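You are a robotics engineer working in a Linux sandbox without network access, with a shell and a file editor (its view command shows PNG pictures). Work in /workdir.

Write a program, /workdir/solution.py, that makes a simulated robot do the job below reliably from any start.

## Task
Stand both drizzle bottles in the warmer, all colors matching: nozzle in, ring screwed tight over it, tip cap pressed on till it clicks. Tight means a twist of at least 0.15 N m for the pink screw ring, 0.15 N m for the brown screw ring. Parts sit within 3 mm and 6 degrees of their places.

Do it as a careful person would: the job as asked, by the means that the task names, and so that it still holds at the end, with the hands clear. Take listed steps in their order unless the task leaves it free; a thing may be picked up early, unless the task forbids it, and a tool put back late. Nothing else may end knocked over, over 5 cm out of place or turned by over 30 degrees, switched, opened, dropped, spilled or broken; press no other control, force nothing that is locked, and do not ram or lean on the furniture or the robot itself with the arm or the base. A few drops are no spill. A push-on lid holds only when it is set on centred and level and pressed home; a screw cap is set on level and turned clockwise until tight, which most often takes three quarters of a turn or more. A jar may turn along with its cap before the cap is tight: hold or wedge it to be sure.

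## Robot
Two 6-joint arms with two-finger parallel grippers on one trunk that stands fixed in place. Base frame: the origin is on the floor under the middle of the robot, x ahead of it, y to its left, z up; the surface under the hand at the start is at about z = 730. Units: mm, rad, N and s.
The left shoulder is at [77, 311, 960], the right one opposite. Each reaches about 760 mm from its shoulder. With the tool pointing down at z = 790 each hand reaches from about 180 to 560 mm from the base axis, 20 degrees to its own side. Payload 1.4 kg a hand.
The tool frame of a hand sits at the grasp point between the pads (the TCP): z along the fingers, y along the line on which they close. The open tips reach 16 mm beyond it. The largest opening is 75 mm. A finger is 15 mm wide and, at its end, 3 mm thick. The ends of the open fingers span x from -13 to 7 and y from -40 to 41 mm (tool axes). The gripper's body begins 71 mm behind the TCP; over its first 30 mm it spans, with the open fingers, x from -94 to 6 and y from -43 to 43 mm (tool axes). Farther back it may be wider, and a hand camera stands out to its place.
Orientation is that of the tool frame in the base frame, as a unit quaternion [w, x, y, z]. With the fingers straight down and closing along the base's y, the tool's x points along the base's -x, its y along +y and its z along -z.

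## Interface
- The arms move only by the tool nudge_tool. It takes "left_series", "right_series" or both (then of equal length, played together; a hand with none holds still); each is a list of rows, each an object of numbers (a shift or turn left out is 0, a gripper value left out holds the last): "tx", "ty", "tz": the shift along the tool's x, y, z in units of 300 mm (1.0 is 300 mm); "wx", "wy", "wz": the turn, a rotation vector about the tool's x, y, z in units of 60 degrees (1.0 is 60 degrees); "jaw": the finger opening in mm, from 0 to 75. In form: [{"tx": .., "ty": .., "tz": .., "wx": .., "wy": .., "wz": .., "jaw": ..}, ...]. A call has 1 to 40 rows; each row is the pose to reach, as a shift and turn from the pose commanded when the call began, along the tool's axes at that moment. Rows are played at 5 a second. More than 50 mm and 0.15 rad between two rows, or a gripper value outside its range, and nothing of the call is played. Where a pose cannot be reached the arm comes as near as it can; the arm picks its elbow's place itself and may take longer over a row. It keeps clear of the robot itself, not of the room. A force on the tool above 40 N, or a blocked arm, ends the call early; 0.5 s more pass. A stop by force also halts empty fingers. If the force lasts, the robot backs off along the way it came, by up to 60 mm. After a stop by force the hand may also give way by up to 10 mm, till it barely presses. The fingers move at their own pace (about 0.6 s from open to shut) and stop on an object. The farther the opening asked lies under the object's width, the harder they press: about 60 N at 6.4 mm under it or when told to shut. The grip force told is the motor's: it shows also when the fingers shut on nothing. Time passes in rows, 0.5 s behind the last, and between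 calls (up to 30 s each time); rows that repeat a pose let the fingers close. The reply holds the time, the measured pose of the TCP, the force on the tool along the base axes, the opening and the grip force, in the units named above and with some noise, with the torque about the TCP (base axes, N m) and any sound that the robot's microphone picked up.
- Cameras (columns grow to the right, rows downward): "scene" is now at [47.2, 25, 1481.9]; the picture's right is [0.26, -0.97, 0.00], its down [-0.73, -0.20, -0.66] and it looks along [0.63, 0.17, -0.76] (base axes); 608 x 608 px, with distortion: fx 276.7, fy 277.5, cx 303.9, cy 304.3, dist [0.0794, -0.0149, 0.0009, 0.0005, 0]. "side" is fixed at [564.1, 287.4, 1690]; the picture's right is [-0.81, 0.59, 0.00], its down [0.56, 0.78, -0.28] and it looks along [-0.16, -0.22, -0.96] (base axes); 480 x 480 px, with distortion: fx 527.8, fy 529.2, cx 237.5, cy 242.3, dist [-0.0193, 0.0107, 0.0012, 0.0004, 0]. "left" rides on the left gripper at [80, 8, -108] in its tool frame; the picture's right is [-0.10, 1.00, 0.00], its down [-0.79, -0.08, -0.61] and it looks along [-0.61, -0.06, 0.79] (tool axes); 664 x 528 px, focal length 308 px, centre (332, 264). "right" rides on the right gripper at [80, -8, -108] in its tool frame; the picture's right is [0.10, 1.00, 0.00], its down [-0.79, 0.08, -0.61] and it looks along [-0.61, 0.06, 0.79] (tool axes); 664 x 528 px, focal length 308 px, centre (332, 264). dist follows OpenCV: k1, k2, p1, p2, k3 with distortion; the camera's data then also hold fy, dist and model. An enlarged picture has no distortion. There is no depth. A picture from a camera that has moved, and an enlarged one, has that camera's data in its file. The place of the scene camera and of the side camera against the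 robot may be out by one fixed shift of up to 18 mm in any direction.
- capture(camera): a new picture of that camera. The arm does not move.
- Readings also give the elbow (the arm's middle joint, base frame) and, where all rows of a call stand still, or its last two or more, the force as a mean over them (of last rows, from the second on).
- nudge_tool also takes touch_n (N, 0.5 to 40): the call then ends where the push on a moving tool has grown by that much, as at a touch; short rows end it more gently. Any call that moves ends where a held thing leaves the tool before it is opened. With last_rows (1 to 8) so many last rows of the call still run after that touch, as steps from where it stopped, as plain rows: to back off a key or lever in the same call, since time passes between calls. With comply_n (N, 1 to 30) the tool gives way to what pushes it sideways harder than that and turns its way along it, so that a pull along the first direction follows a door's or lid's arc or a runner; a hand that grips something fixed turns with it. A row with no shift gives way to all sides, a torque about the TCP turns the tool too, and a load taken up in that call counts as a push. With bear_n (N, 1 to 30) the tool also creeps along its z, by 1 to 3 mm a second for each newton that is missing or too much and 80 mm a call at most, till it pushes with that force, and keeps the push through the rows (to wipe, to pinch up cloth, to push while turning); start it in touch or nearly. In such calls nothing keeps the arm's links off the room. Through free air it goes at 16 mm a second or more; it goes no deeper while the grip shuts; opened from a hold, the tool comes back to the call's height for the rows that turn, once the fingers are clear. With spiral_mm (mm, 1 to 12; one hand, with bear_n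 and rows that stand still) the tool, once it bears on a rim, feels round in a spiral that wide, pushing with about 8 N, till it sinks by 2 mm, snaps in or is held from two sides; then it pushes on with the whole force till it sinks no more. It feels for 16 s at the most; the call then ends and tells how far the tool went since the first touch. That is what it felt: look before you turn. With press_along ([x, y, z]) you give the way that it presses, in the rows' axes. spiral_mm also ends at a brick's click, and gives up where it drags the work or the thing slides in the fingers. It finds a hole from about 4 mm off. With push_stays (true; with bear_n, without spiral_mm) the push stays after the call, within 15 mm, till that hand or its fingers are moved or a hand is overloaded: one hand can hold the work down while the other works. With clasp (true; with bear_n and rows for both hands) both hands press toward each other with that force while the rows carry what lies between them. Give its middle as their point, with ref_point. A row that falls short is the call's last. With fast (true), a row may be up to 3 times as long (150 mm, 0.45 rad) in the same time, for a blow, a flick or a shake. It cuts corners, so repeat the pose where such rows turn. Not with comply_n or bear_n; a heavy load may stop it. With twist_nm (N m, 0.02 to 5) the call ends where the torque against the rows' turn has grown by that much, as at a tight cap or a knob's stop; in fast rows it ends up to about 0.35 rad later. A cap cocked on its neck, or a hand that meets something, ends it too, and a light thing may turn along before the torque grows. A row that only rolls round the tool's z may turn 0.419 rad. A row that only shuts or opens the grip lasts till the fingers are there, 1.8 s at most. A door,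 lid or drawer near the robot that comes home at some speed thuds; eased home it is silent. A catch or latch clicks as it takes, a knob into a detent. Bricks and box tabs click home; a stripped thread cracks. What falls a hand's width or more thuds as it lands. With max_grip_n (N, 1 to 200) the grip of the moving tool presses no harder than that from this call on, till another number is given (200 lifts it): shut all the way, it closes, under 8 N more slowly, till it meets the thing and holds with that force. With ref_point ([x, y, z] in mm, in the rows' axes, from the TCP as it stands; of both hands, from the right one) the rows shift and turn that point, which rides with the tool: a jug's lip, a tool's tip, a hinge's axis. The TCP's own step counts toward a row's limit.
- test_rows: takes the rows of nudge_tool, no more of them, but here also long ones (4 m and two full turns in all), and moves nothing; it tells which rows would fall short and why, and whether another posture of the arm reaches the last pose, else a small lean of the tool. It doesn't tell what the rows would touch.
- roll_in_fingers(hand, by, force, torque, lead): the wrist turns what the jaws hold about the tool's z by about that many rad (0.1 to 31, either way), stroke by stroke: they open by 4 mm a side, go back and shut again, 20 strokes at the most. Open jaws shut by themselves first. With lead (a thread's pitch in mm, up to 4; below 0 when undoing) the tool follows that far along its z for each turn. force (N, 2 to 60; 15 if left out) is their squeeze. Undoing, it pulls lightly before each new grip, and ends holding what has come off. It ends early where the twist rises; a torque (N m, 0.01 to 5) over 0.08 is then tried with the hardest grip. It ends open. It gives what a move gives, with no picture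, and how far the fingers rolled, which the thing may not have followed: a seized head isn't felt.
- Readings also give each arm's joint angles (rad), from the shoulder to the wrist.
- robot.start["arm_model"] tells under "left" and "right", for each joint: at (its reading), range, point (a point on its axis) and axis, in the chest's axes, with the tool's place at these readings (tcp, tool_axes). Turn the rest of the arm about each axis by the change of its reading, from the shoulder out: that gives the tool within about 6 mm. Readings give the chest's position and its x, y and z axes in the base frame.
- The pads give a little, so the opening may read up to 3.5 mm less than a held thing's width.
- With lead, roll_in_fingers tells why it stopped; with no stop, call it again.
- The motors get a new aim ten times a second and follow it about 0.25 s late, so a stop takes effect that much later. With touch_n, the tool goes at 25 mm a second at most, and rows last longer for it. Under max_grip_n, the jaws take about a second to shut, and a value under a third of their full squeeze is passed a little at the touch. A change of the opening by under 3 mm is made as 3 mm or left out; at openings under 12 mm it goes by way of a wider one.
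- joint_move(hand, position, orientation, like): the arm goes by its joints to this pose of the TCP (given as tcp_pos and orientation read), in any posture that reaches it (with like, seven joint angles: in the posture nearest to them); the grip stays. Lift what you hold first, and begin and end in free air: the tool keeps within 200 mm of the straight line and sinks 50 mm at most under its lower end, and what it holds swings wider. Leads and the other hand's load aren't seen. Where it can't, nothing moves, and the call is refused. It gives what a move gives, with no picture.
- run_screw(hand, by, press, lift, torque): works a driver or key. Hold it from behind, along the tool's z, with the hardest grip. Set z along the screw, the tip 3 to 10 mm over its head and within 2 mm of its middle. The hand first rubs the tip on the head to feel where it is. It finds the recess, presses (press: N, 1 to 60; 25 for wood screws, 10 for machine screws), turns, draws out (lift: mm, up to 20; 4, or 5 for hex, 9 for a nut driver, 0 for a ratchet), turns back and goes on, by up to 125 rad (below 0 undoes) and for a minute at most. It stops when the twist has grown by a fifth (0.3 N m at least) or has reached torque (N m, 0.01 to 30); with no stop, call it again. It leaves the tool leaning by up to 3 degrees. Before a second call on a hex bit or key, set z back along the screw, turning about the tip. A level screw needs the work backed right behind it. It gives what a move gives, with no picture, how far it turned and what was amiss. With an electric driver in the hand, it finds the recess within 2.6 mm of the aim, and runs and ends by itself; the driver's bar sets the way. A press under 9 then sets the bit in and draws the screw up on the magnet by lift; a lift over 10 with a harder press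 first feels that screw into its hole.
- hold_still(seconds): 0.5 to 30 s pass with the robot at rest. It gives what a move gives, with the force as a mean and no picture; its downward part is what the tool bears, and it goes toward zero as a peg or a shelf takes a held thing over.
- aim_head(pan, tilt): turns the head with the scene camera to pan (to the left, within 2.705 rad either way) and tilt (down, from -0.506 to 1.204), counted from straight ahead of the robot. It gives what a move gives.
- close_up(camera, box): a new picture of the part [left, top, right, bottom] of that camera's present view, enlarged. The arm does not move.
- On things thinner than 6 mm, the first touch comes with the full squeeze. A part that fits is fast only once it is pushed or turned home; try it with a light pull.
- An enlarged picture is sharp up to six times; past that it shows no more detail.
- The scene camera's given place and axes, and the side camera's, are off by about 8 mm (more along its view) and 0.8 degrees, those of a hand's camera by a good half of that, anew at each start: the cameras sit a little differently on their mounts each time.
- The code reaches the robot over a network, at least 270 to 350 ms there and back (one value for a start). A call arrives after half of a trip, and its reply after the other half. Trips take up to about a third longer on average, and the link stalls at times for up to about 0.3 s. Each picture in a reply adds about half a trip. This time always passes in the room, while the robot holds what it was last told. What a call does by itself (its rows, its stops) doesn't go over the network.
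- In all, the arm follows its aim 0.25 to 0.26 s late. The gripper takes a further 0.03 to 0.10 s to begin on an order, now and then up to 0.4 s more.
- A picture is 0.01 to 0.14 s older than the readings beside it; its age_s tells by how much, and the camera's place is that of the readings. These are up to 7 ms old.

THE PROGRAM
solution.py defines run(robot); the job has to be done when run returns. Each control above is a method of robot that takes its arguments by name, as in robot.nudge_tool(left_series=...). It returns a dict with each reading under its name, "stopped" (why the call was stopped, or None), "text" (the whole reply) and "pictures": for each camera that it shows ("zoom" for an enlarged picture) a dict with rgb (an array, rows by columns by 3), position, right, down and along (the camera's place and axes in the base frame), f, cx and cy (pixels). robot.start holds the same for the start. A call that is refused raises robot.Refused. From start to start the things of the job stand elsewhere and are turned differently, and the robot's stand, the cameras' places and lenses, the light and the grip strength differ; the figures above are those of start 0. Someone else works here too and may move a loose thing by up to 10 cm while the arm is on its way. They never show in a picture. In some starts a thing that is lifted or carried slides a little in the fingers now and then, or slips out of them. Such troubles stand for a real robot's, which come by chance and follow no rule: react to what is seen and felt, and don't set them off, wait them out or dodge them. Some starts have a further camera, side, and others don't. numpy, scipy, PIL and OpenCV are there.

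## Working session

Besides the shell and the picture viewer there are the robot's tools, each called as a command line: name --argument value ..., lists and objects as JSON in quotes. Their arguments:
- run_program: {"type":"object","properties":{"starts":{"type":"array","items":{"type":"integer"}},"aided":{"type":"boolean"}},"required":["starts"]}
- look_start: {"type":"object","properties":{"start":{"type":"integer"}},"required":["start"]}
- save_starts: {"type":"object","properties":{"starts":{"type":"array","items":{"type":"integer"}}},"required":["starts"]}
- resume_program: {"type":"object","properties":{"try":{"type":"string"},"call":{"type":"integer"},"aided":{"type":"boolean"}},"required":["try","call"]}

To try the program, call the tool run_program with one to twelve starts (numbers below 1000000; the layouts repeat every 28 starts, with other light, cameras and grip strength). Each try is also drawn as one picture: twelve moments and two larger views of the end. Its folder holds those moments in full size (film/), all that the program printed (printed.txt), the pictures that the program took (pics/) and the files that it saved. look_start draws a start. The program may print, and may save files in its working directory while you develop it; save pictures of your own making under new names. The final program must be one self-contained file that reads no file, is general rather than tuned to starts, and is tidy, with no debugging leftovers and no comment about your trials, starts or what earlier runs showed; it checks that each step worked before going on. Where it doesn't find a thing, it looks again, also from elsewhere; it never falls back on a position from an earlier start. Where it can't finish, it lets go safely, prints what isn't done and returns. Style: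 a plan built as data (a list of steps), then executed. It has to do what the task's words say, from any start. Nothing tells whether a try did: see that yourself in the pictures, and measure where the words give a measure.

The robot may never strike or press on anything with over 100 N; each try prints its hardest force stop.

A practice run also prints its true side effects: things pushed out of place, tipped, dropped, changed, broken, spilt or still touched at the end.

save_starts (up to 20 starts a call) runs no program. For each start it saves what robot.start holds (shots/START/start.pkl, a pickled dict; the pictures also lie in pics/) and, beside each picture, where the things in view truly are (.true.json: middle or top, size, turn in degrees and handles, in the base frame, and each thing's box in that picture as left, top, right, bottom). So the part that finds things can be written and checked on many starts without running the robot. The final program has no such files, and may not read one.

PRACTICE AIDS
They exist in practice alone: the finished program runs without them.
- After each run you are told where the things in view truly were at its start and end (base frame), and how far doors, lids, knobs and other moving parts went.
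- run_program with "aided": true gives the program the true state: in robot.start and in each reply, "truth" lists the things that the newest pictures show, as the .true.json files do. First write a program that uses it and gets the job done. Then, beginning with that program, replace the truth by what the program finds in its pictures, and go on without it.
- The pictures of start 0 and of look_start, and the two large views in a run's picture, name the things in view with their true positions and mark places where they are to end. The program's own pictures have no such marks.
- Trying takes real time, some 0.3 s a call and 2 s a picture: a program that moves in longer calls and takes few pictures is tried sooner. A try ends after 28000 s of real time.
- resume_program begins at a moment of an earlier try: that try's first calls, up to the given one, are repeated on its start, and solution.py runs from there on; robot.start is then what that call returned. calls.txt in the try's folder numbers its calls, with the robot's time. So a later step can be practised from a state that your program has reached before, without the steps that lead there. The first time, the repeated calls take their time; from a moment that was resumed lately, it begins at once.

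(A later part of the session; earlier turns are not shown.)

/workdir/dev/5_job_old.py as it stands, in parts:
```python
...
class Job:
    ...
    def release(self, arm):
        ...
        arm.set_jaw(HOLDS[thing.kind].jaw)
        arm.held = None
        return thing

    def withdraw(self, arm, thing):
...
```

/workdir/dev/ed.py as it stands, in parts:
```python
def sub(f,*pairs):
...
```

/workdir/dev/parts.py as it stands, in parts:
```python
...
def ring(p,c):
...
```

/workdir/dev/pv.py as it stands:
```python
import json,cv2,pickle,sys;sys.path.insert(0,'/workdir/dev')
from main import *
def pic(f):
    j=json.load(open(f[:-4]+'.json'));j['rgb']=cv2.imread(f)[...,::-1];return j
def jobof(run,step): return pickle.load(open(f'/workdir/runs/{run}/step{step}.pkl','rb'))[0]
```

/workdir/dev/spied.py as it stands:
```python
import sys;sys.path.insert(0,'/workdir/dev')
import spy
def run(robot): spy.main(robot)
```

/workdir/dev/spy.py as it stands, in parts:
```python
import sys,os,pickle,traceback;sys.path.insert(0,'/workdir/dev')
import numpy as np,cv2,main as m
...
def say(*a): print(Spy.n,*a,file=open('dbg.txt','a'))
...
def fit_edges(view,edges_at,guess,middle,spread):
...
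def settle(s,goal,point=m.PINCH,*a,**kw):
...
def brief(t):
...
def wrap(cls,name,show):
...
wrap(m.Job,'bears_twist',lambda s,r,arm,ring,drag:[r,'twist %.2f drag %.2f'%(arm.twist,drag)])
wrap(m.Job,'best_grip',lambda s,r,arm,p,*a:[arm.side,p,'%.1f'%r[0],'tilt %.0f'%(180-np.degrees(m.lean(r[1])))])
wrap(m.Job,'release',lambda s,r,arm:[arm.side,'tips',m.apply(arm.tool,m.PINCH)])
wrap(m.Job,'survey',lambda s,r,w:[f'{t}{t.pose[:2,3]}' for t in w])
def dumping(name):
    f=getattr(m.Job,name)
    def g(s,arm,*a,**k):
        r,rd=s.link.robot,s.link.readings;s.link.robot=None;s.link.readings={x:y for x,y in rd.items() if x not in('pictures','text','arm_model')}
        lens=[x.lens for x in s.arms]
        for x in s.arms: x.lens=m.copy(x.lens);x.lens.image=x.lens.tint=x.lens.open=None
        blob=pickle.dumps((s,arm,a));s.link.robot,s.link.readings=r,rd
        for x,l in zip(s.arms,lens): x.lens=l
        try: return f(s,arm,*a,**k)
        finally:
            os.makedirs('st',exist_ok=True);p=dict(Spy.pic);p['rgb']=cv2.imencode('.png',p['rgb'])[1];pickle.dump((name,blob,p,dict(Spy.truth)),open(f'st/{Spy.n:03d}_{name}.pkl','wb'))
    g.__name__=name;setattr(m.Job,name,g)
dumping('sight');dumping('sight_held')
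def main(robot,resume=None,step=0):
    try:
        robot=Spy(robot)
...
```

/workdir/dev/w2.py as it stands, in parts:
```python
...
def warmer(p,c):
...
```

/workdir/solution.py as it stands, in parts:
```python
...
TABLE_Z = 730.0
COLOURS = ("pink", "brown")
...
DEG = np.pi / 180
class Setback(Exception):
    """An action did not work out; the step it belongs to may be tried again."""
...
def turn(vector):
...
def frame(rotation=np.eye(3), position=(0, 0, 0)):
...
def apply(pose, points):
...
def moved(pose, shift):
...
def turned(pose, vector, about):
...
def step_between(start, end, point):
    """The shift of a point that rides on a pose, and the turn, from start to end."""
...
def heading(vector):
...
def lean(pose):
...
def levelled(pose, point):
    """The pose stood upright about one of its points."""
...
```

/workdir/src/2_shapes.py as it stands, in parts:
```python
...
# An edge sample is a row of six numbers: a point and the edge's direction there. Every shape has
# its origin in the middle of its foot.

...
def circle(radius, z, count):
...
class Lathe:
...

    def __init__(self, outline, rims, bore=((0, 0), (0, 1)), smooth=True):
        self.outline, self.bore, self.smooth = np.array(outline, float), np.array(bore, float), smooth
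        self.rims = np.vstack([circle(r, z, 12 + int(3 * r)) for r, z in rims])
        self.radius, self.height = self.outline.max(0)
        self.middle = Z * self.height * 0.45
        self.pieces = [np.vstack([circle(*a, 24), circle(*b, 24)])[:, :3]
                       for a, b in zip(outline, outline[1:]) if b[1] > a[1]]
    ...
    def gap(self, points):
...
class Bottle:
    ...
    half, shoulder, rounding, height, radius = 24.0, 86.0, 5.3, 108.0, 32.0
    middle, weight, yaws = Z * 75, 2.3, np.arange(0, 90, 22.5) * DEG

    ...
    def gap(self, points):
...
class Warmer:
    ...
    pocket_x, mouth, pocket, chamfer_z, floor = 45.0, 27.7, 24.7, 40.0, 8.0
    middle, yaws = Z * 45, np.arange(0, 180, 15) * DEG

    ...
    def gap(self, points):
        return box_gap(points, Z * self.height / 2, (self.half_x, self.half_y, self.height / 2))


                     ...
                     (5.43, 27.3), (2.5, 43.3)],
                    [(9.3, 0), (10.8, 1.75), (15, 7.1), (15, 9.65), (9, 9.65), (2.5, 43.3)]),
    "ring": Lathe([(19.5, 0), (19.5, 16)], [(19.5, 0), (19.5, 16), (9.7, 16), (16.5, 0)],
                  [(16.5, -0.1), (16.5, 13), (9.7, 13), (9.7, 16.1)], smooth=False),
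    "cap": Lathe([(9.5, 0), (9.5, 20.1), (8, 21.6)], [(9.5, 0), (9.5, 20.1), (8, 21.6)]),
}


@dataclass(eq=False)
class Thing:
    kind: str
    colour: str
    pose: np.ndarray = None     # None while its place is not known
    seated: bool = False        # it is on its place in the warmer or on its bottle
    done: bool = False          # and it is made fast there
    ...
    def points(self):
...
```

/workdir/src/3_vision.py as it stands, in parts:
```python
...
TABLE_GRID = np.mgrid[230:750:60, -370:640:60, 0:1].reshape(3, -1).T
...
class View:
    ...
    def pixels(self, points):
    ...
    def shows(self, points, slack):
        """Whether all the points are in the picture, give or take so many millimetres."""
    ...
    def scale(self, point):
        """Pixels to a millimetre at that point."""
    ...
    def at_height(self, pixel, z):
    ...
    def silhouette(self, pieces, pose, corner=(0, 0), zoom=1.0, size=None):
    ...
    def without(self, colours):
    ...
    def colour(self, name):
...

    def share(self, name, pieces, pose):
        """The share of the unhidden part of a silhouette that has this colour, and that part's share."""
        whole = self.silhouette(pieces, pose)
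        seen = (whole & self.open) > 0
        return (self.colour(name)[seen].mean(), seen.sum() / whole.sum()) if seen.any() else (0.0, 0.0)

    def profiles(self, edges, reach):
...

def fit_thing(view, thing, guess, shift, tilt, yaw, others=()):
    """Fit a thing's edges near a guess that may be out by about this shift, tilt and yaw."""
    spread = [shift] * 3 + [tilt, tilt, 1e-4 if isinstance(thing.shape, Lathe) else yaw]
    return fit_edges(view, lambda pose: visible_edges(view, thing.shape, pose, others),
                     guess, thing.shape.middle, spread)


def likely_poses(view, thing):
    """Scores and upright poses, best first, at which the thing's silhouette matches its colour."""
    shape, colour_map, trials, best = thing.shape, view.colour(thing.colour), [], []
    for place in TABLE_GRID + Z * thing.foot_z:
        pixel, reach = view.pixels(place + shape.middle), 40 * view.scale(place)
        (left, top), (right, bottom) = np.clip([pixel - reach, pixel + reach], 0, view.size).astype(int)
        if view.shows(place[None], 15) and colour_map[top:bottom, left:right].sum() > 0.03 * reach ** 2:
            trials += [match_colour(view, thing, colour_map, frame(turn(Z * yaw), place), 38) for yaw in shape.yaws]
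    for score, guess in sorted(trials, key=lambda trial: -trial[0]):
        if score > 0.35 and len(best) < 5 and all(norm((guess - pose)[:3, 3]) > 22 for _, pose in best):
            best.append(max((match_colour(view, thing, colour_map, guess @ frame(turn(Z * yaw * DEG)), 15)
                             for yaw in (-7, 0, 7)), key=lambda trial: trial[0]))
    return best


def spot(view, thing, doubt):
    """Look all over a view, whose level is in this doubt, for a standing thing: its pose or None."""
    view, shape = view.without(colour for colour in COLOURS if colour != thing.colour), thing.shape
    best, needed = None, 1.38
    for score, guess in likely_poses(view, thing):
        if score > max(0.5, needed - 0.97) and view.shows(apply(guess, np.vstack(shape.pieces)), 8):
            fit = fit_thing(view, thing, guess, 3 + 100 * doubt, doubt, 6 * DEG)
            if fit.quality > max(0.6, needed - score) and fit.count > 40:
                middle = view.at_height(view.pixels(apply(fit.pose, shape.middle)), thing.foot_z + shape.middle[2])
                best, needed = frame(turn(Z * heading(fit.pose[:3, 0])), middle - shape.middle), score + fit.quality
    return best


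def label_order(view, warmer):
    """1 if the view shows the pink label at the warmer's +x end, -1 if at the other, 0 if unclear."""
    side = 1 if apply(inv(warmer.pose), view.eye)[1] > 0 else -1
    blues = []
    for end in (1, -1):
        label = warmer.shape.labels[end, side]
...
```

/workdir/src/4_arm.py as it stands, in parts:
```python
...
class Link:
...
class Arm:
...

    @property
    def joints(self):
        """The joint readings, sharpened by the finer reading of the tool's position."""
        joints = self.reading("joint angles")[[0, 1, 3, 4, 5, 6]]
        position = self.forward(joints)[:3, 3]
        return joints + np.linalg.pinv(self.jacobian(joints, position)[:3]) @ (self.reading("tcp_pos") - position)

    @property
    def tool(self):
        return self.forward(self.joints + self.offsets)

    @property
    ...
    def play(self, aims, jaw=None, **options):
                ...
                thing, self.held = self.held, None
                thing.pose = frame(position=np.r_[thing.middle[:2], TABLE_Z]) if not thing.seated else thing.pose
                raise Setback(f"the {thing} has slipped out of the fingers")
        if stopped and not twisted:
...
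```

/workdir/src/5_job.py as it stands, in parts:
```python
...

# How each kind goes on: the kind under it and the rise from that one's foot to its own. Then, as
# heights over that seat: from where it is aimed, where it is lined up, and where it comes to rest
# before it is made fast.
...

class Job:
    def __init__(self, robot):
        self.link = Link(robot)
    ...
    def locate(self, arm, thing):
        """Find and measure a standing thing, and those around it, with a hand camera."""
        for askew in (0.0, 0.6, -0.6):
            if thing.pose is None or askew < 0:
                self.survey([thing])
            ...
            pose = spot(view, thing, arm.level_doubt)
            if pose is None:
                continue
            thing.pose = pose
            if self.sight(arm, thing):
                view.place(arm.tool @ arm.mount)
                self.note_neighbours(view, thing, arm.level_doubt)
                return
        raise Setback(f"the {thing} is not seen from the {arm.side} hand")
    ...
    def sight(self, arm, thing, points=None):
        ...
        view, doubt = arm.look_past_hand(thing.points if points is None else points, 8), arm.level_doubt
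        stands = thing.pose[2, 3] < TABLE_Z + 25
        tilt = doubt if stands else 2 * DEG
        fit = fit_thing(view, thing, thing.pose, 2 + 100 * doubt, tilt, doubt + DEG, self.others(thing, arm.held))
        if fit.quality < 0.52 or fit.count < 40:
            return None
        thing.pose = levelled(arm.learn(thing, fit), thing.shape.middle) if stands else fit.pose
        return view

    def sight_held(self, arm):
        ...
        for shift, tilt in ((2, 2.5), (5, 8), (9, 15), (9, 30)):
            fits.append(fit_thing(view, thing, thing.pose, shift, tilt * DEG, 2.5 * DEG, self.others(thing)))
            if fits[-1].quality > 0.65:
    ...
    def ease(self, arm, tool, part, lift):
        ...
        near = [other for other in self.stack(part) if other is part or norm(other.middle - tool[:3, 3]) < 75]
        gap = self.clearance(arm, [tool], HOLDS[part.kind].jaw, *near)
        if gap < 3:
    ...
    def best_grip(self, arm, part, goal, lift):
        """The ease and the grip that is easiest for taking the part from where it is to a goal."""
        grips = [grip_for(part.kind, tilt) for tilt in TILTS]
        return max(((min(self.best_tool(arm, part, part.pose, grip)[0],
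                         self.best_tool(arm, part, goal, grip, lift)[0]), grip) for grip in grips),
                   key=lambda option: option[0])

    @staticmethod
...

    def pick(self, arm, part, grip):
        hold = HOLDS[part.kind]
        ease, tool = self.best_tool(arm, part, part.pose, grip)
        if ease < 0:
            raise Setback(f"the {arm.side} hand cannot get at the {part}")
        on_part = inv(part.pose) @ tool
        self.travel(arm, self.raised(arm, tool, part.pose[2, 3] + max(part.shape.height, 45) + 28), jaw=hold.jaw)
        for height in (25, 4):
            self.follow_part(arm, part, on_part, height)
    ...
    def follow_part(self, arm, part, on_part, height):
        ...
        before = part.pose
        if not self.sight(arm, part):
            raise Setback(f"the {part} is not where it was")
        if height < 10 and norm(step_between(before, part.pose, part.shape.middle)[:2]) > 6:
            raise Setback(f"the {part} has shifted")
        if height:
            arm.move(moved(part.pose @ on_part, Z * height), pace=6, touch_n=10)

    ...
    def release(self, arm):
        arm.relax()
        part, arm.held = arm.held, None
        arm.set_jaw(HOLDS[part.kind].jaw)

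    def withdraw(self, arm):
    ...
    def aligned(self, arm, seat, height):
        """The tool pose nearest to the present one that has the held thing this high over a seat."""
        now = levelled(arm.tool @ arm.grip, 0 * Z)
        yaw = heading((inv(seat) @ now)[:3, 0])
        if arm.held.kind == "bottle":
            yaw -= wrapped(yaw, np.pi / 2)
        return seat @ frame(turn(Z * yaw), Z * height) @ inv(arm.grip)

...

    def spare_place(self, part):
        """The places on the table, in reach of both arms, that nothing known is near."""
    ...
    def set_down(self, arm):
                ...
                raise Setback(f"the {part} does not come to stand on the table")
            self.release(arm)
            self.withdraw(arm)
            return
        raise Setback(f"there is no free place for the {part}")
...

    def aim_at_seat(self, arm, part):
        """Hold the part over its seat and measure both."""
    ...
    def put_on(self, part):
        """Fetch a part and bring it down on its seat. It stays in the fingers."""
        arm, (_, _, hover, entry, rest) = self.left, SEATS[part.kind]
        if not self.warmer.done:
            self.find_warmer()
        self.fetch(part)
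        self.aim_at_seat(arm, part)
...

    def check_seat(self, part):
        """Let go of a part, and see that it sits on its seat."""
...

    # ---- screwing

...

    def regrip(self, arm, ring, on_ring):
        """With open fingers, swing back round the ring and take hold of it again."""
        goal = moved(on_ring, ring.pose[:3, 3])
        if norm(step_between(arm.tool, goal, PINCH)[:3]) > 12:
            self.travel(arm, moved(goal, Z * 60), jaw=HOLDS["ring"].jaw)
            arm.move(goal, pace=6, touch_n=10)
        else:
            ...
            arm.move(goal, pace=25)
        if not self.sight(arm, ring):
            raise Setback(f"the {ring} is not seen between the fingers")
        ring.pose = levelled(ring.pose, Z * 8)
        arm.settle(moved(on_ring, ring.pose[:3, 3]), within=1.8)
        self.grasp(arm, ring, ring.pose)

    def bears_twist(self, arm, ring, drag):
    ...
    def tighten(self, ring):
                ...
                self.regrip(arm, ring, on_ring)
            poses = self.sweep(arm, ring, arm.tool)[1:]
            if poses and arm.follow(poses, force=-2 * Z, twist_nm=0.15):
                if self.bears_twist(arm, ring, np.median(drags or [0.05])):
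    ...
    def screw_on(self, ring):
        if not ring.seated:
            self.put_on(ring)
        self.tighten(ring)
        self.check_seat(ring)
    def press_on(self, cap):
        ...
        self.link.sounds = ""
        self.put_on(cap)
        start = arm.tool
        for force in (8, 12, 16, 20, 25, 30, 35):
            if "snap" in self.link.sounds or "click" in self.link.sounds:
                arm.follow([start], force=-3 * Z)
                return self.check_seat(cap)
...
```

```bash
cd /workdir && cat > /tmp/e2.py <<'EOF'
import sys;sys.path.insert(0,'/workdir/dev')
from ed import sub
sub('2_shapes.py',
'# its origin in the middle of its foot.','# its origin in the middle of its foot, and lists the leans (degrees) at which it can rest.',
'''    def __init__(self, outline, rims, bore=((0, 0), (0, 1)), smooth=True):
        self.outline, self.bore, self.smooth = np.array(outline, float), np.array(bore, float), smooth
''','''    def __init__(self, outline, rims, bore=((0, 0), (0, 1)), smooth=True, leans=(0, 90, 180)):
        self.outline, self.bore = np.array(outline, float), np.array(bore, float)
        self.smooth, self.leans = smooth, leans
''',
'self.height * 0.45\n','self.height / 2\n',
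'middle, weight, yaws = Z * 75, 2.3, np.arange(0, 90, 22.5) * DEG','middle, weight, yaws, leans = Z * 75, 2.3, np.arange(0, 90, 22.5) * DEG, (0, 90)',
'middle, yaws = Z * 45, np.arange(0, 180, 15) * DEG','middle, yaws, leans = Z * 45, np.arange(0, 180, 15) * DEG, (0,)',
'(9, 9.65), (2.5, 43.3)]),','(9, 9.65), (2.5, 43.3)], leans=(0, 52, 110)),',
'''[(9.5, 0), (9.5, 20.1), (8, 21.6)]),
}
''','''[(9.5, 0), (9.5, 20.1), (8, 21.6)]),
}


def on_level(shape, pose, place):
    """The pose shifted so that the shape rests at this place's height with its middle over it."""
    lowest = apply(pose, np.vstack(shape.pieces))[:, 2].min()
    return moved(pose, place - np.r_[apply(pose, shape.middle)[:2], lowest])
''',
'''    seated: bool = False ''','''    astray: bool = False        # it may have fallen over or rolled off
    seated: bool = False ''',
'''    @property
    def foot_z(self):''','''    @property
    def upright(self):
        return lean(self.pose) < 25 * DEG

    def lose(self):
        """Note that it has got away; all that is known is over which spot it last was."""
        self.pose = frame(position=np.r_[self.middle[:2], TABLE_Z])
        self.astray, self.seated = True, False

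    @property
    def foot_z(self):''')
s=open('/workdir/src/3_vision.py').read()
a=s.index('def fit_thing');b=s.index('def label_order')
s=s[:a]+'''def fit_thing(view, thing, guess, shift, tilt, yaw, others=()):
    """Fit a thing's edges near a guess that may be out by about this shift, tilt and yaw."""
    spins = isinstance(thing.shape, Lathe) and abs(guess[2, 2]) > 0.9
    return fit_edges(view, lambda pose: visible_edges(view, thing.shape, pose, others),
                     guess, thing.shape.middle, [shift] * 3 + [tilt, tilt, 1e-4 if spins else yaw])


def likely_poses(view, thing, tip):
    """Scores and poses at this lean, best first, at which the thing's silhouette matches its colour."""
    shape, colour_map, trials, best = thing.shape, view.colour(thing.colour), [], []
    lying = 0 < tip < 180
    rests = [on_level(shape, frame(turn(Z * yaw) @ turn(Y * tip * DEG)), Z * thing.foot_z)
             for yaw in (np.arange(0, 360, 20) * DEG if lying else shape.yaws)]
    for place in TABLE_GRID:
        middle = apply(rests[0], shape.middle) + place
        pixel, reach = view.pixels(middle), 40 * view.scale(middle)
        (left, top), (right, bottom) = np.clip([pixel - reach, pixel + reach], 0, view.size).astype(int)
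        if view.shows(middle[None], 15) and colour_map[top:bottom, left:right].sum() > 0.03 * reach ** 2:
            trials += [match_colour(view, thing, colour_map, moved(rest, place), 38) for rest in rests]
    for score, guess in sorted(trials, key=lambda trial: -trial[0]):
        middle = apply(guess, shape.middle)
        if score > 0.35 and len(best) < 5 and all(norm(apply(pose, shape.middle) - middle) > 22 for _, pose in best):
            for flip in (0, 180) if lying else (0,):
                near = (turned(guess, Z * (flip + yaw) * DEG, middle) for yaw in (-7, 0, 7))
                best.append(max((match_colour(view, thing, colour_map, pose, 15) for pose in near),
                                key=lambda trial: trial[0]))
    return best


def spot(view, thing, doubt):
    """Look all over a view, whose level is in this doubt, for a thing at rest: its pose or None."""
    view, shape = view.without(colour for colour in COLOURS if colour != thing.colour), thing.shape
    best, needed = None, 1.38
    for tip in shape.leans if thing.astray else (0,):
        for score, guess in likely_poses(view, thing, tip):
            if score > max(0.5, needed - 0.97) and view.shows(apply(guess, np.vstack(shape.pieces)), 8):
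                fit = fit_thing(view, thing, guess, 3 + 100 * doubt, doubt, 6 * DEG)
                if fit.quality > max(0.6, needed - score) and fit.count > 40:
                    middle = view.at_height(view.pixels(apply(fit.pose, shape.middle)), apply(guess, shape.middle)[2])
                    rotation = turn(Z * (heading(fit.pose[:3, 1]) - np.pi / 2)) @ turn(Y * tip * DEG)
                    best, needed = frame(rotation, middle - rotation @ shape.middle), score + fit.quality
    return best


'''+s[b:]
open('/workdir/src/3_vision.py','w').write(s)
sub('4_arm.py','''                thing.pose = frame(position=np.r_[thing.middle[:2], TABLE_Z]) if not thing.seated else thing.pose
''','''                if not thing.seated:
                    thing.lose()
''')
sub('5_job.py',
'''
# How each kind goes on''','''
# A fallen part is taken where it is widest: that width, and that spot's height on its axis.
FALLEN_HOLDS = {"bottle": Hold(48.0, 56.0, 68, 35, 1), "nozzle": Hold(30.0, 8.4, 48, 20, 1),
                "ring": Hold(39.0, 8.0, 56, 30, 1), "cap": Hold(19.0, 10.8, 38, 25, 1)}

# How each kind goes on''',
'''class Job:
''','''def hold_for(part):
    return (HOLDS if part.upright else FALLEN_HOLDS)[part.kind]


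class Job:
''',
'''        """Find and measure a standing thing, and those around it, with a hand camera."""
        for askew in (0.0, 0.6, -0.6):
''','''        """Find and measure a thing on the table, and those around it, with a hand camera."""
        for askew in (0.0, 0.6, -0.6):
''',
'''            if pose is None:
                continue
            thing.pose = pose
            if self.sight(arm, thing):
''','''            if pose is None:
                thing.astray = thing.astray or askew > 0
                continue
            thing.pose = pose
            if self.sight(arm, thing):
                thing.astray = not thing.upright
''',
'''        stands = thing.pose[2, 3] < TABLE_Z + 25
        tilt = doubt if stands else 2 * DEG
        fit = fit_thing(view, thing, thing.pose, 2 + 100 * doubt, tilt, doubt + DEG, self.others(thing, arm.held))
        if fit.quality < 0.52 or fit.count < 40:
            return None
        thing.pose = levelled(arm.learn(thing, fit), thing.shape.middle) if stands else fit.pose
        return view
''','''        stands, others = thing.upright and thing.pose[2, 3] < TABLE_Z + 25, self.others(thing, arm.held)
        tilt = doubt + (0 if stands else DEG)
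        for wider, needed in ((1, 0.52), (2.5, 0.65)):
            fit = fit_thing(view, thing, thing.pose, wider * (2 + 100 * doubt), wider * tilt, wider * (doubt + DEG), others)
            if fit.quality > needed and fit.count >= 40:
                level = stands and lean(fit.pose) < 3 * doubt
                thing.pose = levelled(arm.learn(thing, fit), thing.shape.middle) if level else fit.pose
                return view
        return None
''',
'''            fits.append(fit_thing(view, thing, thing.pose, shift, tilt * DEG, 2.5 * DEG, self.others(thing)))''',
'''            fits.append(fit_thing(view, thing, thing.pose, shift, tilt * DEG, tilt * DEG / 2, self.others(thing)))''',
'gap = self.clearance(arm, [tool], HOLDS[part.kind].jaw, *near)','gap = self.clearance(arm, [tool], hold_for(part).jaw, *near)',
'''    def pick(self, arm, part, grip):
        hold = HOLDS[part.kind]
        ease, tool = self.best_tool(arm, part, part.pose, grip)
        if ease < 0:
            raise Setback(f"the {arm.side} hand cannot get at the {part}")
        on_part = inv(part.pose) @ tool
        self.travel(arm, self.raised(arm, tool, part.pose[2, 3] + max(part.shape.height, 45) + 28), jaw=hold.jaw)
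''','''    def pick(self, arm, part, ease, tool):
        if ease < 0:
            raise Setback(f"the {arm.side} hand cannot get at the {part}")
        on_part, heights = inv(part.pose) @ tool, part.points[:, 2]
        self.travel(arm, self.raised(arm, tool, max(heights.max(), heights.min() + 45) + 28), jaw=hold_for(part).jaw)
''',
'''        hold = HOLDS[part.kind]
        arm.set_jaw(0, hold.force)''','''        hold = hold_for(part)
        arm.set_jaw(0, hold.force)''',
'''        part, arm.held = arm.held, None
        arm.set_jaw(HOLDS[part.kind].jaw)
''','''        arm.held = None
        arm.set_jaw(round(arm.jaw) + 18)
''',
'''        now = levelled(arm.tool @ arm.grip, 0 * Z)
        yaw = heading((inv(seat) @ now)[:3, 0])
''','''        yaw = heading(levelled(inv(seat) @ arm.tool @ arm.grip, 0 * Z)[:3, 0])
''',
'return seat @ frame(turn(Z * yaw), Z * height) @ inv(arm.grip)','return moved(seat @ frame(turn(Z * yaw)) @ inv(arm.grip), Z * height)',
'''        return max(((min(self.best_tool(arm, part, part.pose, grip)[0],
                         self.best_tool(arm, part, goal, grip, lift)[0]), grip) for grip in grips),
                   key=lambda option: option[0])
''','''        takes = [self.best_tool(arm, part, part.pose, grip) for grip in grips]
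        return max(((min(ease, self.best_tool(arm, part, goal, grip, lift)[0]), tool)
                    for grip, (ease, tool) in zip(grips, takes)), key=lambda option: option[0])

    def landing(self, arm, part, grip, place):
        """The least lean (degrees) and the pose at which a part in this grip can be put down there.

        It may be let go a little short of a lean at which it rests. Unless that is upright, the hand
        stands across the arm, where it can tilt far both ways for the next hold.
        """
        level_tilt = np.arctan2(-grip[0, 2], -grip[2, 2])
        for rest in part.shape.leans:
            for tip in (rest, rest + 8, rest + 15, rest - 8) if rest else (0, 8, 15, 20):
                tilt, options = level_tilt - np.copysign(tip * DEG, level_tilt), []
                for askew in (80, -80) if rest else range(-80, 81, 20):
                    pose = pinch_pose(place, arm.outward(place) + askew * DEG, tilt) @ grip
                    pose = on_level(part.shape, pose if tip else levelled(pose, 0 * Z), place)
                    options.append((self.ease(arm, pose @ inv(grip), part, 45), pose))
                ease, pose = max(options, key=lambda option: option[0])
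                if ease > 0:
                    return rest + abs(tip - rest), pose
        return np.inf, None

    def righting_grip(self, arm, part):
        """The ease and the tool pose for taking a fallen part so that it can be put down most upright."""
        axis, place = part.pose[:3, 2], (self.spare_places(part) or [part.middle])[0]
        point, options = apply(part.pose, Z * hold_for(part).height), [(np.inf, -1.0, None)]
        yaws = heading(axis) + np.array([0, np.pi]) if abs(axis[2]) < 0.9 else np.arange(0, 360, 20) * DEG
        for tilt in np.array([-42, -38, -34, -28, -15, 0, 15, 28, 34, 38, 42]) * DEG:
            tools = [pinch_pose(point, yaw, tilt) @ frame(position=Z * (12 if part.kind == "bottle" else 4.5))
                     for yaw in yaws]
            for ease, tool in sorted(((self.ease(arm, tool, part, 25), tool) for tool in tools), key=lambda o: -o[0])[:2]:
                if ease > 0:
                    options.append((self.landing(arm, part, inv(tool) @ part.pose, place)[0], ease, tool))
        return min(options, key=lambda option: (option[0], -option[1]))[1:]
''',
'"""The ease and the grip that is easiest for taking the part from where it is to a goal."""','"""The ease and the tool pose for taking the part in the grip that gets it to a goal most easily."""',
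)
s=open('/workdir/src/5_job.py').read()
a=s.index('    def spare_place(');b=s.index('    def aim_at_seat')
s=s[:a]+'''    def spare_places(self, part):
        """The places on the table, in reach of both arms, that nothing known is near."""
        places = [np.array([x, y, TABLE_Z]) for x, y in SPARE_PLACES]
        return [place for place in places
                if all(thing.shape.gap(apply(inv(thing.pose), place[None]))[0] > 70 for thing in self.others(part))]

    def set_down(self, arm):
        """Put the held thing down on a bare part of the table, as upright as its grip allows."""
        part = arm.held
        for place in self.spare_places(part):
            pose = self.landing(arm, part, arm.grip, place)[1]
            if pose is None:
                continue
            self.park(self.right if arm is self.left else self.left)
            self.travel(arm, moved(pose @ inv(arm.grip), Z * 45))
            disc = circle(norm((part.points - part.middle)[:, :2], axis=1).max() + 18, 0, 24)[:, :3] + place
            if arm.look_past_hand(disc, 5).share("table", [disc]) < 0.93:
                continue
            self.sight_held(arm)
            arm.move(self.aligned(arm, pose, 14))
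            if self.lower(arm, pose, 14, -22) > 12:
                raise Setback(f"the {part} does not come to rest on the table")
            self.release(arm)
            part.astray = lean(pose) > 3 * DEG
            self.withdraw(arm)
            return
        raise Setback(f"there is no free place for the {part}")

    def stand_up(self, part):
        """Find a part that has got away and, hold by hold, stand it upright."""
        for _ in range(6):
            distances = [norm((part.middle - arm.base)[:2]) for arm in self.arms]
            arm = self.left if distances[0] < max(490, distances[1]) else self.right
            self.locate(arm, part)
            if part.upright:
                return
            self.pick(arm, part, *self.righting_grip(arm, part))
            self.set_down(arm)
        raise Setback(f"the {part} does not come to stand")

    def landed_on_seat(self, part):
        """Look whether a part that got away over its seat sits there."""
        seat, last = self.seat(part), part.pose
        if norm((seat - last)[:2, 3]) > 45:
            return False
        self.view_from(self.left, seat[:3, 3])
        self.sight(self.left, self.base(part))
        for height in (SEATS[part.kind].rest, SEATS[part.kind].entry - 6):
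            part.pose = moved(self.seat(part), Z * height)
            if self.sight(self.left, part):
                part.astray, part.seated = False, self.fits_seat(part, SEATS[part.kind].rest + 3.5)
                return part.seated
        part.pose = last
        return False

    def fetch(self, part):
        """Get the part into the left hand; the right one passes on what lies too far off."""
        hover = SEATS[part.kind].hover
        if self.left.held is part and not part.astray:
            return
        for arm in self.arms:
            if arm.held:
                self.set_down(arm)
        if part.pose is None:
            self.survey([part])
        if part.astray:
            self.stand_up(part)
        if self.best_grip(self.left, part, self.seat(part), hover)[0] < 4.6 and part.pose[1, 3] < 150 and part.on_table:
            self.locate(self.right, part)
            if part.upright:
                place = frame(position=(self.spare_places(part) or [part.pose[:3, 3]])[0])
                self.pick(self.right, part, *self.best_grip(self.right, part, place, 45))
                self.set_down(self.right)
        if part.on_table:
            self.locate(self.left, part)
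        if not part.upright:
            raise Setback(f"the {part} has fallen over")
        self.pick(self.left, part, *self.best_grip(self.left, part, self.seat(part), hover))

'''+s[b:]
a=s.index('    def check_seat(');b=s.index('    # ---- screwing')
s=s[:a]+'''    def fits_seat(self, part, height):
        """Whether the part was last seen centred and level, and at most so high over its seat."""
        off = apply(inv(self.seat(part)), part.pose[:3, 3])
        return norm(off[:2]) < 4.5 and -5 < off[2] < height and lean(part.pose) < 6 * DEG

    def check_seat(self, part):
        """Let go of a part, and see that it sits on its seat."""
        arm, base = self.left, self.base(part)
        if arm.held:
            self.release(arm)
        self.withdraw(arm)
        for askew in (None, 0.5, -0.5):
            if askew:
                self.view_from(arm, part.middle, askew)
            part.pose = guess = self.seat(part)
            seen = self.sight(arm, part)
            if seen:
                base.pose = moved(base.pose, (part.pose - guess)[:3, 3] * (base is not self.warmer))
                if self.sight(arm, base) and self.fits_seat(part, 3.2):
                    part.done = True
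                    return
        if not seen:
            part.lose()
            raise Setback(f"the {part} is not seen on its seat")
        part.seated = part.kind in ("ring", "cap") and self.fits_seat(part, 14)
        raise Setback(f"the {part} is not home on its seat")

'''+s[b:]
open('/workdir/src/5_job.py','w').write(s)
sub('2_shapes.py','''    def lose(self):''','''    @property
    def on_table(self):
        return self.points[:, 2].min() < TABLE_Z + 25

    def lose(self):''')
sub('3_vision.py','''    def share(self, name, pieces, pose):
        """The share of the unhidden part of a silhouette that has this colour, and that part's share."""
        whole = self.silhouette(pieces, pose)
        seen = (whole & self.open) > 0
        return (self.colour(name)[seen].mean(), seen.sum() / whole.sum()) if seen.any() else (0.0, 0.0)
''','''    def share(self, name, pieces):
        """The share of the unhidden part of a silhouette that has this colour."""
        seen = (self.silhouette(pieces, np.eye(4)) & self.open) > 0
        return self.colour(name)[seen].mean() if seen.any() else 0.0
''')
sub('5_job.py','thing.upright and thing.pose[2, 3] < TABLE_Z + 25,','thing.upright and thing.on_table,',
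'''        """Fetch a part and bring it down on its seat. It stays in the fingers."""
        arm, (_, _, hover, entry, rest) = self.left, SEATS[part.kind]
        if not self.warmer.done:
            self.find_warmer()
''','''        """Fetch a part and bring it down on its seat, unless it is there. It stays in the fingers."""
        arm, (_, _, hover, entry, rest) = self.left, SEATS[part.kind]
        if not self.warmer.done:
            self.find_warmer()
        if part.seated or part.astray and not (arm.held or self.right.held) and self.landed_on_seat(part):
            return
''',
'''        if not ring.seated:
            self.put_on(ring)
''','''        self.put_on(ring)
''',
'''            poses = self.sweep(arm, ring, arm.tool)[1:]
''','''            seen, poses = ring.pose, self.sweep(arm, ring, arm.tool)[1:]
''',
'''            self.release(arm)
        raise Setback(f"the {ring} does not get tight")''','''            self.release(arm)
            ring.pose = moved(seen, -Z)
        raise Setback(f"the {ring} does not get tight")''',
'''    def regrip(self, arm, ring, on_ring):
        """With open fingers, swing back round the ring and take hold of it again."""
        goal = moved(on_ring, ring.pose[:3, 3])
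        if norm(step_between(arm.tool, goal, PINCH)[:3]) > 12:
            self.travel(arm, moved(goal, Z * 60), jaw=HOLDS["ring"].jaw)
''','''    def regrip(self, arm, part, from_foot):
        """Take hold of a seated part again, with the tool at this pose from its foot."""
        goal = moved(from_foot, part.pose[:3, 3])
        if norm(step_between(arm.tool, goal, PINCH)[:3]) > 15:
            self.travel(arm, moved(goal, Z * 60), jaw=HOLDS[part.kind].jaw)
            if self.sight(arm, part):
                goal = moved(from_foot, part.pose[:3, 3])
''',
'''        if not self.sight(arm, ring):
            raise Setback(f"the {ring} is not seen between the fingers")
        ring.pose = levelled(ring.pose, Z * 8)
        arm.settle(moved(on_ring, ring.pose[:3, 3]), within=1.8)
        self.grasp(arm, ring, ring.pose)
''','''        if not self.sight(arm, part):
            raise Setback(f"the {part} is not seen between the fingers")
        part.pose = levelled(part.pose, part.shape.middle)
        arm.settle(moved(from_foot, part.pose[:3, 3]), within=1.8)
        self.grasp(arm, part, part.pose)
''',
'''        self.put_on(cap)
        start = arm.tool
''','''        self.put_on(cap)
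        if not arm.held:
            self.regrip(arm, cap, moved(self.best_grip(arm, cap, cap.pose, 25)[1], -cap.pose[:3, 3]))
        start = arm.tool
''')
EOF
python3 /tmp/e2.py && python3 dev/build.py && python3 - <<'EOF'
s=open('/workdir/dev/spy.py').read()
s=s.replace("wrap(m.Job,'best_grip',lambda s,r,arm,p,*a:[arm.side,p,'%.1f'%r[0],'tilt %.0f'%(180-np.degrees(m.lean(r[1])))])",
"""wrap(m.Job,'best_grip',lambda s,r,arm,p,*a:[arm.side,p,'%.1f'%r[0],'tilt %.0f'%(180-np.degrees(m.lean(r[1])))])
wrap(m.Job,'righting_grip',lambda s,r,arm,p,*a:[arm.side,p,'%.1f'%r[0],r[1] is not None and 'tilt %.0f'%np.degrees(-np.arcsin(r[1][2,0]))])
wrap(m.Job,'locate',lambda s,r,arm,p:[arm.side,p,p.middle,'lean %.0f'%np.degrees(m.lean(p.pose)),brief(p)])
wrap(m.Job,'fits_seat',lambda s,r,p,h:[p,r,m.apply(m.inv(s.seat(p)),p.pose[:3,3]),'lean %.1f'%np.degrees(m.lean(p.pose))])
DROPS={}
_play=m.Arm.play
def play(s,aims,jaw=None,**kw):
    # practice only: let go in mid-carry to make a fallen part
    up=sys._getframe(3)
    if s.held and str(s.held) in DROPS and len(aims)>8 and up.f_code.co_name=='travel' and up.f_back.f_code.co_name=='aim_at_seat':
        k=max(1,int(len(aims)*DROPS.pop(str(s.held))));_play(s,aims[:k],jaw,**kw);w=s.jaw;say('DROP',s.held,s.held.pose[:3,3])
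        s.link.call('nudge_tool',**{s.side+'_series':[{'jaw':min(75,w+14)}]*3});s.link.call('nudge_tool',**{s.side+'_series':[{'jaw':0}]*3})
        return _play(s,[s.aim])
    return _play(s,aims,jaw,**kw)
m.Arm.play=play""")
s=s.replace("def main(robot,resume=None,step=0):\n","def main(robot,resume=None,step=0,drops={}):\n    DROPS.update(drops)\n")
open('/workdir/dev/spy.py','w').write(s)
open('/workdir/solution.py','w').write('''import sys;sys.path.insert(0,'/workdir/dev')
import spy
def run(robot): spy.main(robot,drops={'pink bottle':.3,'brown nozzle':.4,'pink nozzle':.25,'pink ring':.4,'brown ring':.3,'pink cap':.35,'brown cap':.25})
''')
EOF
python3 -c "import sys;sys.path.insert(0,'dev');import spy"
cat > dev/st.py <<'EOF'
from pv import *
import glob
def load(f):
    name,blob,p,truth=pickle.load(open(f,'rb'));job,arm,a=pickle.loads(blob);p['rgb']=cv2.imdecode(p['rgb'],1)
    job.link.enlarged=lambda *x:p
    return job,arm,a,truth
EOF
cat > /workdir/dev/k.py <<'EOF'
from pv import *
import time
j=jobof('017_start5',6)
for kind in HOLDS:
  p=j.parts[kind,'pink'];old=p.pose;p.seated=False
  for tip in p.shape.leans[1:]:
    out=[];t=time.time()
    for yaw in range(0,360,45) if tip<180 else [0]:
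        p.pose=on_level(p.shape,frame(turn(Z*yaw*DEG)@turn(Y*tip*DEG)),np.array([380,300,730.]))
        e,tool=j.righting_grip(j.left,p)
        out.append('%d>%s'%(np.degrees(-np.arcsin(tool[2,0])),j.landing(j.left,p,inv(tool)@p.pose,j.spare_places(p)[0])[0]) if e>0 else 'no')
    print(kind,tip,out,'%.1fs'%(time.time()-t))
  p.pose=old
EOF
python3 dev/k.py
```

```text
bottle 90 ['-34>0', '-34>0', '-34>0', '42>0', '42>0', '42>0', '-34>0', '-34>0'] 0.6s
nozzle 52 ['-14>0', '-14>0', '-14>0', '28>0', '28>0', '28>0', '-14>0', '-14>0'] 0.6s
nozzle 110 ['-14>52', '-14>52', '-14>52', '28>52', '28>52', '28>52', '-14>52', '-14>52'] 0.7s
ring 90 ['-28>20', '-38>8', '-38>8', '38>15', '38>15', '-38>8', '34>20', '-38>8'] 0.6s
ring 180 ['42>98'] 0.2s
cap 90 ['-34>15', '-34>15', '38>15', '38>15', '38>15', '38>15', '-14>90', '-34>15'] 0.6s
cap 180 ['38>105'] 0.2s
```

run_program --starts '[5,7]' --aided true

```text
start 5: the program ran to its end; ended at 285 s after 148 calls; force stops 0; side effects: none; picture: runs/019_start5/film.png
truly, at the start (base frame, mm): bottle warmer middle [476.0, 122.0, 752.0], turned 162.0 degrees; pink drizzle bottle middle [502.0, 349.0, 788.0], turned -68.0 degrees; pink nozzle middle [515.0, -20.0, 755.0], turned 95.0 degrees; brown drizzle bottle middle [476.0, 424.0, 788.0], turned -68.0 degrees; brown nozzle middle [460.0, -85.0, 755.0], turned 95.0 degrees; pink screw ring middle [465.0, -145.0, 742.0], turned 95.0 degrees; pink tip cap middle [522.0, -80.0, 745.0], turned 95.0 degrees; brown screw ring middle [455.0, -25.0, 742.0], turned 95.0 degrees; brown tip cap middle [525.0, -140.0, 745.0], turned 95.0 degrees; nozzle tray middle [490.0, -83.0, 735.0], turned -85.0 degrees; bottle tray middle [486.0, 386.0, 735.0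], turned -68.0 degrees
truly, at the end (base frame, mm): bottle warmer middle [476.0, 122.0, 752.0], turned 162.0 degrees; pink drizzle bottle middle [458.0, 377.0, 762.0], turned -128.0 degrees; pink nozzle middle [516.0, -20.0, 755.0], turned 95.0 degrees; brown drizzle bottle middle [434.0, 135.0, 792.0], turned -108.0 degrees; brown nozzle middle [533.0, -112.0, 744.0], turned 5.0 degrees; pink screw ring middle [466.0, -145.0, 742.0], turned 95.0 degrees; pink tip cap middle [525.0, -79.0, 745.0], turned 99.0 degrees; brown screw ring middle [456.0, -25.0, 742.0], turned 95.0 degrees; brown tip cap middle [527.0, -142.0, 745.0], turned 86.0 degrees; bottle tray middle [486.0, 386.0, 735.0], turned -68.0 degrees; nozzle tray middle [491.0, -83.0, 735.0], turned -85.0 degrees
Setback (stand the pink bottle in its pocket): the pink bottle has slipped out of the fingers
Setback (stand the pink bottle in its pocket): the left hand cannot get at the pink bottle
Setback (stand the pink bottle in its pocket): the left hand cannot get at the pink bottle
Setback (stand the pink bottle in its pocket): the left hand cannot get at the pink bottle
Setback (stand the pink bottle in its pocket): the left hand cannot get at the pink bottle
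Setback (stand the pink bottle in its pocket): the left hand cannot get at the pink bottle
Setback (put the brown nozzle in its bottle): the brown nozzle has slipped out of the fingers
Setback (put the brown nozzle in its bottle): the fingers missed the brown nozzle
Setback (put the brown nozzle in its bottle): the right hand cannot get at the brown nozzle
Setback (put the brown nozzle in its bottle): the right hand cannot get at the brown nozzle
Setback (put the brown nozzle in its bottle): the right hand cannot get at the brown nozzle
Setback (put the brown nozzle in its bottle): the right hand cannot get at the brown nozzle
Not done: stand the pink bottle in its pocket; put the pink nozzle in its bottle; put the brown nozzle in its bottle; screw the pink ring tight; screw the brown ring tight; press the pink cap on; press the brown cap on

start 7: the program ran to its end; ended at 1077 s after 479 calls; force stops 0; side effects: none; picture: runs/019_start7/film.png
truly, at the start (base frame, mm): bottle warmer middle [456.0, 162.0, 752.0], turned -76.0 degrees; pink drizzle bottle middle [525.0, 317.0, 788.0], turned -84.0 degrees; pink nozzle middle [506.0, -33.0, 755.0], turned 111.0 degrees; brown drizzle bottle middle [521.0, 397.0, 788.0], turned -84.0 degrees; brown nozzle middle [471.0, -110.0, 755.0], turned 111.0 degrees; pink screw ring middle [493.0, -166.0, 742.0], turned 111.0 degrees; pink tip cap middle [529.0, -88.0, 745.0], turned 111.0 degrees; brown screw ring middle [450.0, -54.0, 742.0], turned 111.0 degrees; brown tip cap middle [549.0, -145.0, 745.0], turned 111.0 degrees; nozzle tray middle [499.0, -100.0, 735.0], turned -69.0 degrees; bottle tray middle [521.0, 356.0, 735.0], turned -84.0 degrees
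truly, at the end (base frame, mm): bottle warmer middle [455.0, 161.0, 752.0], turned -77.0 degrees; pink drizzle bottle middle [445.0, 205.0, 792.0], turned -169.0 degrees; pink nozzle middle [445.0, 205.0, 860.0], turned 121.0 degrees; brown drizzle bottle middle [465.0, 117.0, 792.0], turned -76.0 degrees; brown nozzle middle [571.0, -166.0, 744.0], turned 131.0 degrees; pink screw ring middle [445.0, 205.0, 844.0], turned 115.0 degrees; pink tip cap middle [781.0, -235.0, 739.0], turned -27.0 degrees; brown screw ring middle [450.0, -54.0, 742.0], turned 111.0 degrees; brown tip cap middle [545.0, -149.0, 745.0], turned 106.0 degrees; bottle tray middle [521.0, 356.0, 735.0], turned -84.0 degrees; nozzle tray middle [499.0, -100.0, 735.0], turned -69.0 degrees
Setback (stand the pink bottle in its pocket): the pink bottle has slipped out of the fingers
Setback (put the brown nozzle in its bottle): the brown nozzle is not where it was
Setback (put the brown nozzle in its bottle): the brown nozzle has slipped out of the fingers
Setback (put the brown nozzle in its bottle): the right hand cannot get at the brown nozzle
Setback (put the brown nozzle in its bottle): the right hand cannot get at the brown nozzle
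Setback (put the brown nozzle in its bottle): the right hand cannot get at the brown nozzle
Setback (put the brown nozzle in its bottle): the right hand cannot get at the brown nozzle
Setback (put the pink nozzle in its bottle): the pink nozzle has slipped out of the fingers
Setback (screw the pink ring tight): the pink ring has slipped out of the fingers
Setback (press the pink cap on): the pink cap has slipped out of the fingers
Setback (press the pink cap on): the pink cap is not seen from the right hand
Setback (press the pink cap on): the right hand cannot get at the pink cap
Setback (press the pink cap on): the right hand cannot get at the pink cap
Setback (press the pink cap on): the right hand cannot get at the pink cap
Setback (press the pink cap on): the right hand cannot get at the pink cap
Not done: put the brown nozzle in its bottle; screw the brown ring tight; press the brown cap on; press the pink cap on
```

```bash
cd /workdir && for s in 5 7; do echo "## $s"; grep -E "DROP|locate (left|right)|righting|>>>|survey [a-z]+ [a-z]+\[[^]]*\]$|grasp (right|left .*nozzle)" runs/019_start$s/dbg.txt | sed 's/Setback ([^)]*)//; s/  */ /g' | cut -c1-190 | awk '{k=$2$3$4$5; if(c[k]++<3) print}' ; done | head -70
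```

```text
## 5
18 locate left cream warmer [475.1 127.7 774.7] lean 0 true cream warmer: [476.0, 122.0, 752.0] yaw 162.0 tilt 0 z [730.0, 775.0]
23 locate left pink bottle [497.1 356.5 808.3] lean 0 true pink bottle: [502.0, 349.0, 788.0] yaw -68.0 tilt 0 z [734.0, 842.0]
34 DROP pink bottle [511.1 335.2 806.9]
37 >>> : the pink bottle has slipped out of the fingers
42 locate left pink bottle [436.4 394.2 763.5] lean 88 true pink bottle: [458.0, 378.0, 762.0] yaw -128.0 tilt 88 z [733.0, 791.0]
42 righting_grip left pink bottle -1.0 False
42 >>> : the left hand cannot get at the pink bottle
46 locate left pink bottle [435.4 394.5 762.2] lean 87 true pink bottle: [458.0, 378.0, 762.0] yaw -128.0 tilt 88 z [733.0, 791.0]
46 righting_grip left pink bottle -1.0 False
46 >>> : the left hand cannot get at the pink bottle
50 righting_grip left pink bottle -1.0 False
50 >>> : the left hand cannot get at the pink bottle
62 locate left brown bottle [470.7 441.5 808. ] lean 0 true brown bottle: [475.0, 437.0, 788.0] yaw -82.0 tilt 0 z [734.0, 842.0]
95 locate left brown nozzle [455.1 -86.7 755.3] lean 0 true brown nozzle: [460.0, -85.0, 755.0] yaw 95.0 tilt 0 z [734.0, 777.0]
103 grasp left brown nozzle 17.1 21.9 tilt 20 askew -3 true brown nozzle: [461.0, -85.0, 756.0] yaw 95.0 tilt 1 z [734.0, 777.0]
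106 DROP brown nozzle [461.3 -81.1 878.3]
109 >>> : the brown nozzle has slipped out of the fingers
115 locate right brown nozzle [ 534.8 -101.1 748.6] lean 110 true brown nozzle: [530.0, -112.0, 744.0] yaw 8.0 tilt 110 z [721.0, 767.0]
115 righting_grip right brown nozzle 4.4 tilt 15
129 >>> : the fingers missed the brown nozzle
134 locate right brown nozzle [ 536.9 -107.3 747.5] lean 110 true brown nozzle: [533.0, -112.0, 744.0] yaw 5.0 tilt 110 z [721.0, 767.0]
134 righting_grip right brown nozzle -1.0 False
134 >>> : the right hand cannot get at the brown nozzle
138 locate right brown nozzle [ 536.7 -107.6 746.8] lean 110 true brown nozzle: [533.0, -112.0, 744.0] yaw 5.0 tilt 110 z [721.0, 767.0]
138 righting_grip right brown nozzle -1.0 False
138 >>> : the right hand cannot get at the brown nozzle
142 >>> : the right hand cannot get at the brown nozzle
148 >>> Not done: stand the pink bottle in its pocket; put the pink nozzle in its bottle; put the brown nozzle in its bottle; screw the pink ring tight; screw the brown ring tight; press the
## 7
18 locate left cream warmer [447.8 160.8 774.1] lean 0 true cream warmer: [456.0, 162.0, 752.0] yaw -76.0 tilt 0 z [730.0, 775.0]
23 locate left brown bottle [513.1 399.9 807.6] lean 0 true brown bottle: [521.0, 397.0, 788.0] yaw -84.0 tilt 0 z [734.0, 842.0]
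59 locate left pink bottle [518.9 319.1 808.7] lean 0 true pink bottle: [525.0, 317.0, 788.0] yaw -84.0 tilt 0 z [734.0, 842.0]
71 DROP pink bottle [517.4 313.6 801.3]
74 >>> : the pink bottle has slipped out of the fingers
79 locate left pink bottle [506.5 399.9 757.1] lean 90 true pink bottle: [516.0, 378.0, 758.0] yaw 101.0 tilt 90 z [734.0, 782.0]
79 righting_grip left pink bottle 4.9 tilt -34
107 locate left pink bottle [339.9 -17.3 806.6] lean 0 true pink bottle: [348.0, -14.0, 784.0] yaw 132.0 tilt 0 z [730.0, 838.0]
143 locate left brown nozzle [ 463.6 -115.4 756.1] lean 0 true brown nozzle: [471.0, -110.0, 755.0] yaw 111.0 tilt 0 z [734.0, 777.0]
145 >>> : the brown nozzle is not where it was
149 locate left brown nozzle [ 500.1 -129.2 755.8] lean 0 true brown nozzle: [506.0, -125.0, 755.0] yaw 114.0 tilt 0 z [734.0, 777.0]
157 grasp left brown nozzle 16.8 23.1 tilt 35 askew -6 true brown nozzle: [506.0, -125.0, 756.0] yaw 114.0 tilt 0 z [734.0, 777.0]
160 DROP brown nozzle [ 503.8 -110.3 868.1]
163 >>> : the brown nozzle has slipped out of the fingers
169 locate right brown nozzle [ 582.6 -156.2 754.8] lean 115 true brown nozzle: [571.0, -165.0, 744.0] yaw 132.0 tilt 110 z [722.0, 766.0]
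169 righting_grip right brown nozzle -1.0 False
169 >>> : the right hand cannot get at the brown nozzle
173 locate right brown nozzle [ 587.6 -159. 751.5] lean 114 true brown nozzle: [571.0, -165.0, 744.0] yaw 132.0 tilt 110 z [722.0, 766.0]
173 righting_grip right brown nozzle -1.0 False
173 >>> : the right hand cannot get at the brown nozzle
177 locate right brown nozzle [ 585.9 -159.4 753.2] lean 115 true brown nozzle: [571.0, -165.0, 744.0] yaw 132.0 tilt 110 z [722.0, 766.0]
177 righting_grip right brown nozzle -1.0 False
177 >>> : the right hand cannot get at the brown nozzle
186 locate left pink nozzle [498.6 -33.8 755.5] lean 0 true pink nozzle: [506.0, -33.0, 755.0] yaw 111.0 tilt 0 z [734.0, 777.0]
194 grasp left pink nozzle 16.7 23.1 tilt 20 askew -3 true pink nozzle: [507.0, -32.0, 756.0] yaw 111.0 tilt 0 z [734.0, 777.0]
197 DROP pink nozzle [501.1 -32.2 843.8]
200 >>> : the pink nozzle has slipped out of the fingers
206 locate right pink nozzle [495.4 -33.6 753.7] lean 0 true pink nozzle: [506.0, -32.0, 755.0] yaw 111.0 tilt 0 z [734.0, 777.0]
210 locate left pink nozzle [499.5 -32.5 756.5] lean 0 true pink nozzle: [506.0, -32.0, 755.0] yaw 111.0 tilt 0 z [734.0, 777.0]
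218 grasp left pink nozzle 16.7 22.7 tilt 20 askew 4 true pink nozzle: [506.0, -32.0, 756.0] yaw 111.0 tilt 0 z [734.0, 777.0]
237 locate left pink ring [ 486.6 -169.1 743.7] lean 0 true pink ring: [493.0, -166.0, 742.0] yaw 111.0 tilt 0 z [734.0, 750.0]
247 DROP pink ring [ 499.1 -140.4 902. ]
250 >>> : the pink ring has slipped out of the fingers
256 locate right pink ring [ 495.3 -151.1 739.6] lean 0 true pink ring: [510.0, -148.0, 742.0] yaw 113.0 tilt 0 z [734.0, 750.0]
260 locate left pink ring [ 503.1 -149.5 742.9] lean 0 true pink ring: [510.0, -148.0, 742.0] yaw 113.0 tilt 0 z [734.0, 750.0]
352 locate left pink cap [524.3 -90. 745.7] lean 0 true pink cap: [530.0, -89.0, 745.0] yaw 113.0 tilt 0 z [734.0, 755.0]
368 DROP pink cap [523.8 -83.8 909.1]
416 survey pink cap[ 752.7 -262.1]
462 survey pink cap[ 752.6 -261. ]
465 locate right pink cap [ 769. -236.2 738.3] lean 89 true pink cap: [781.0, -235.0, 739.0] yaw -27.0 tilt 90 z [726.0, 752.0]
```

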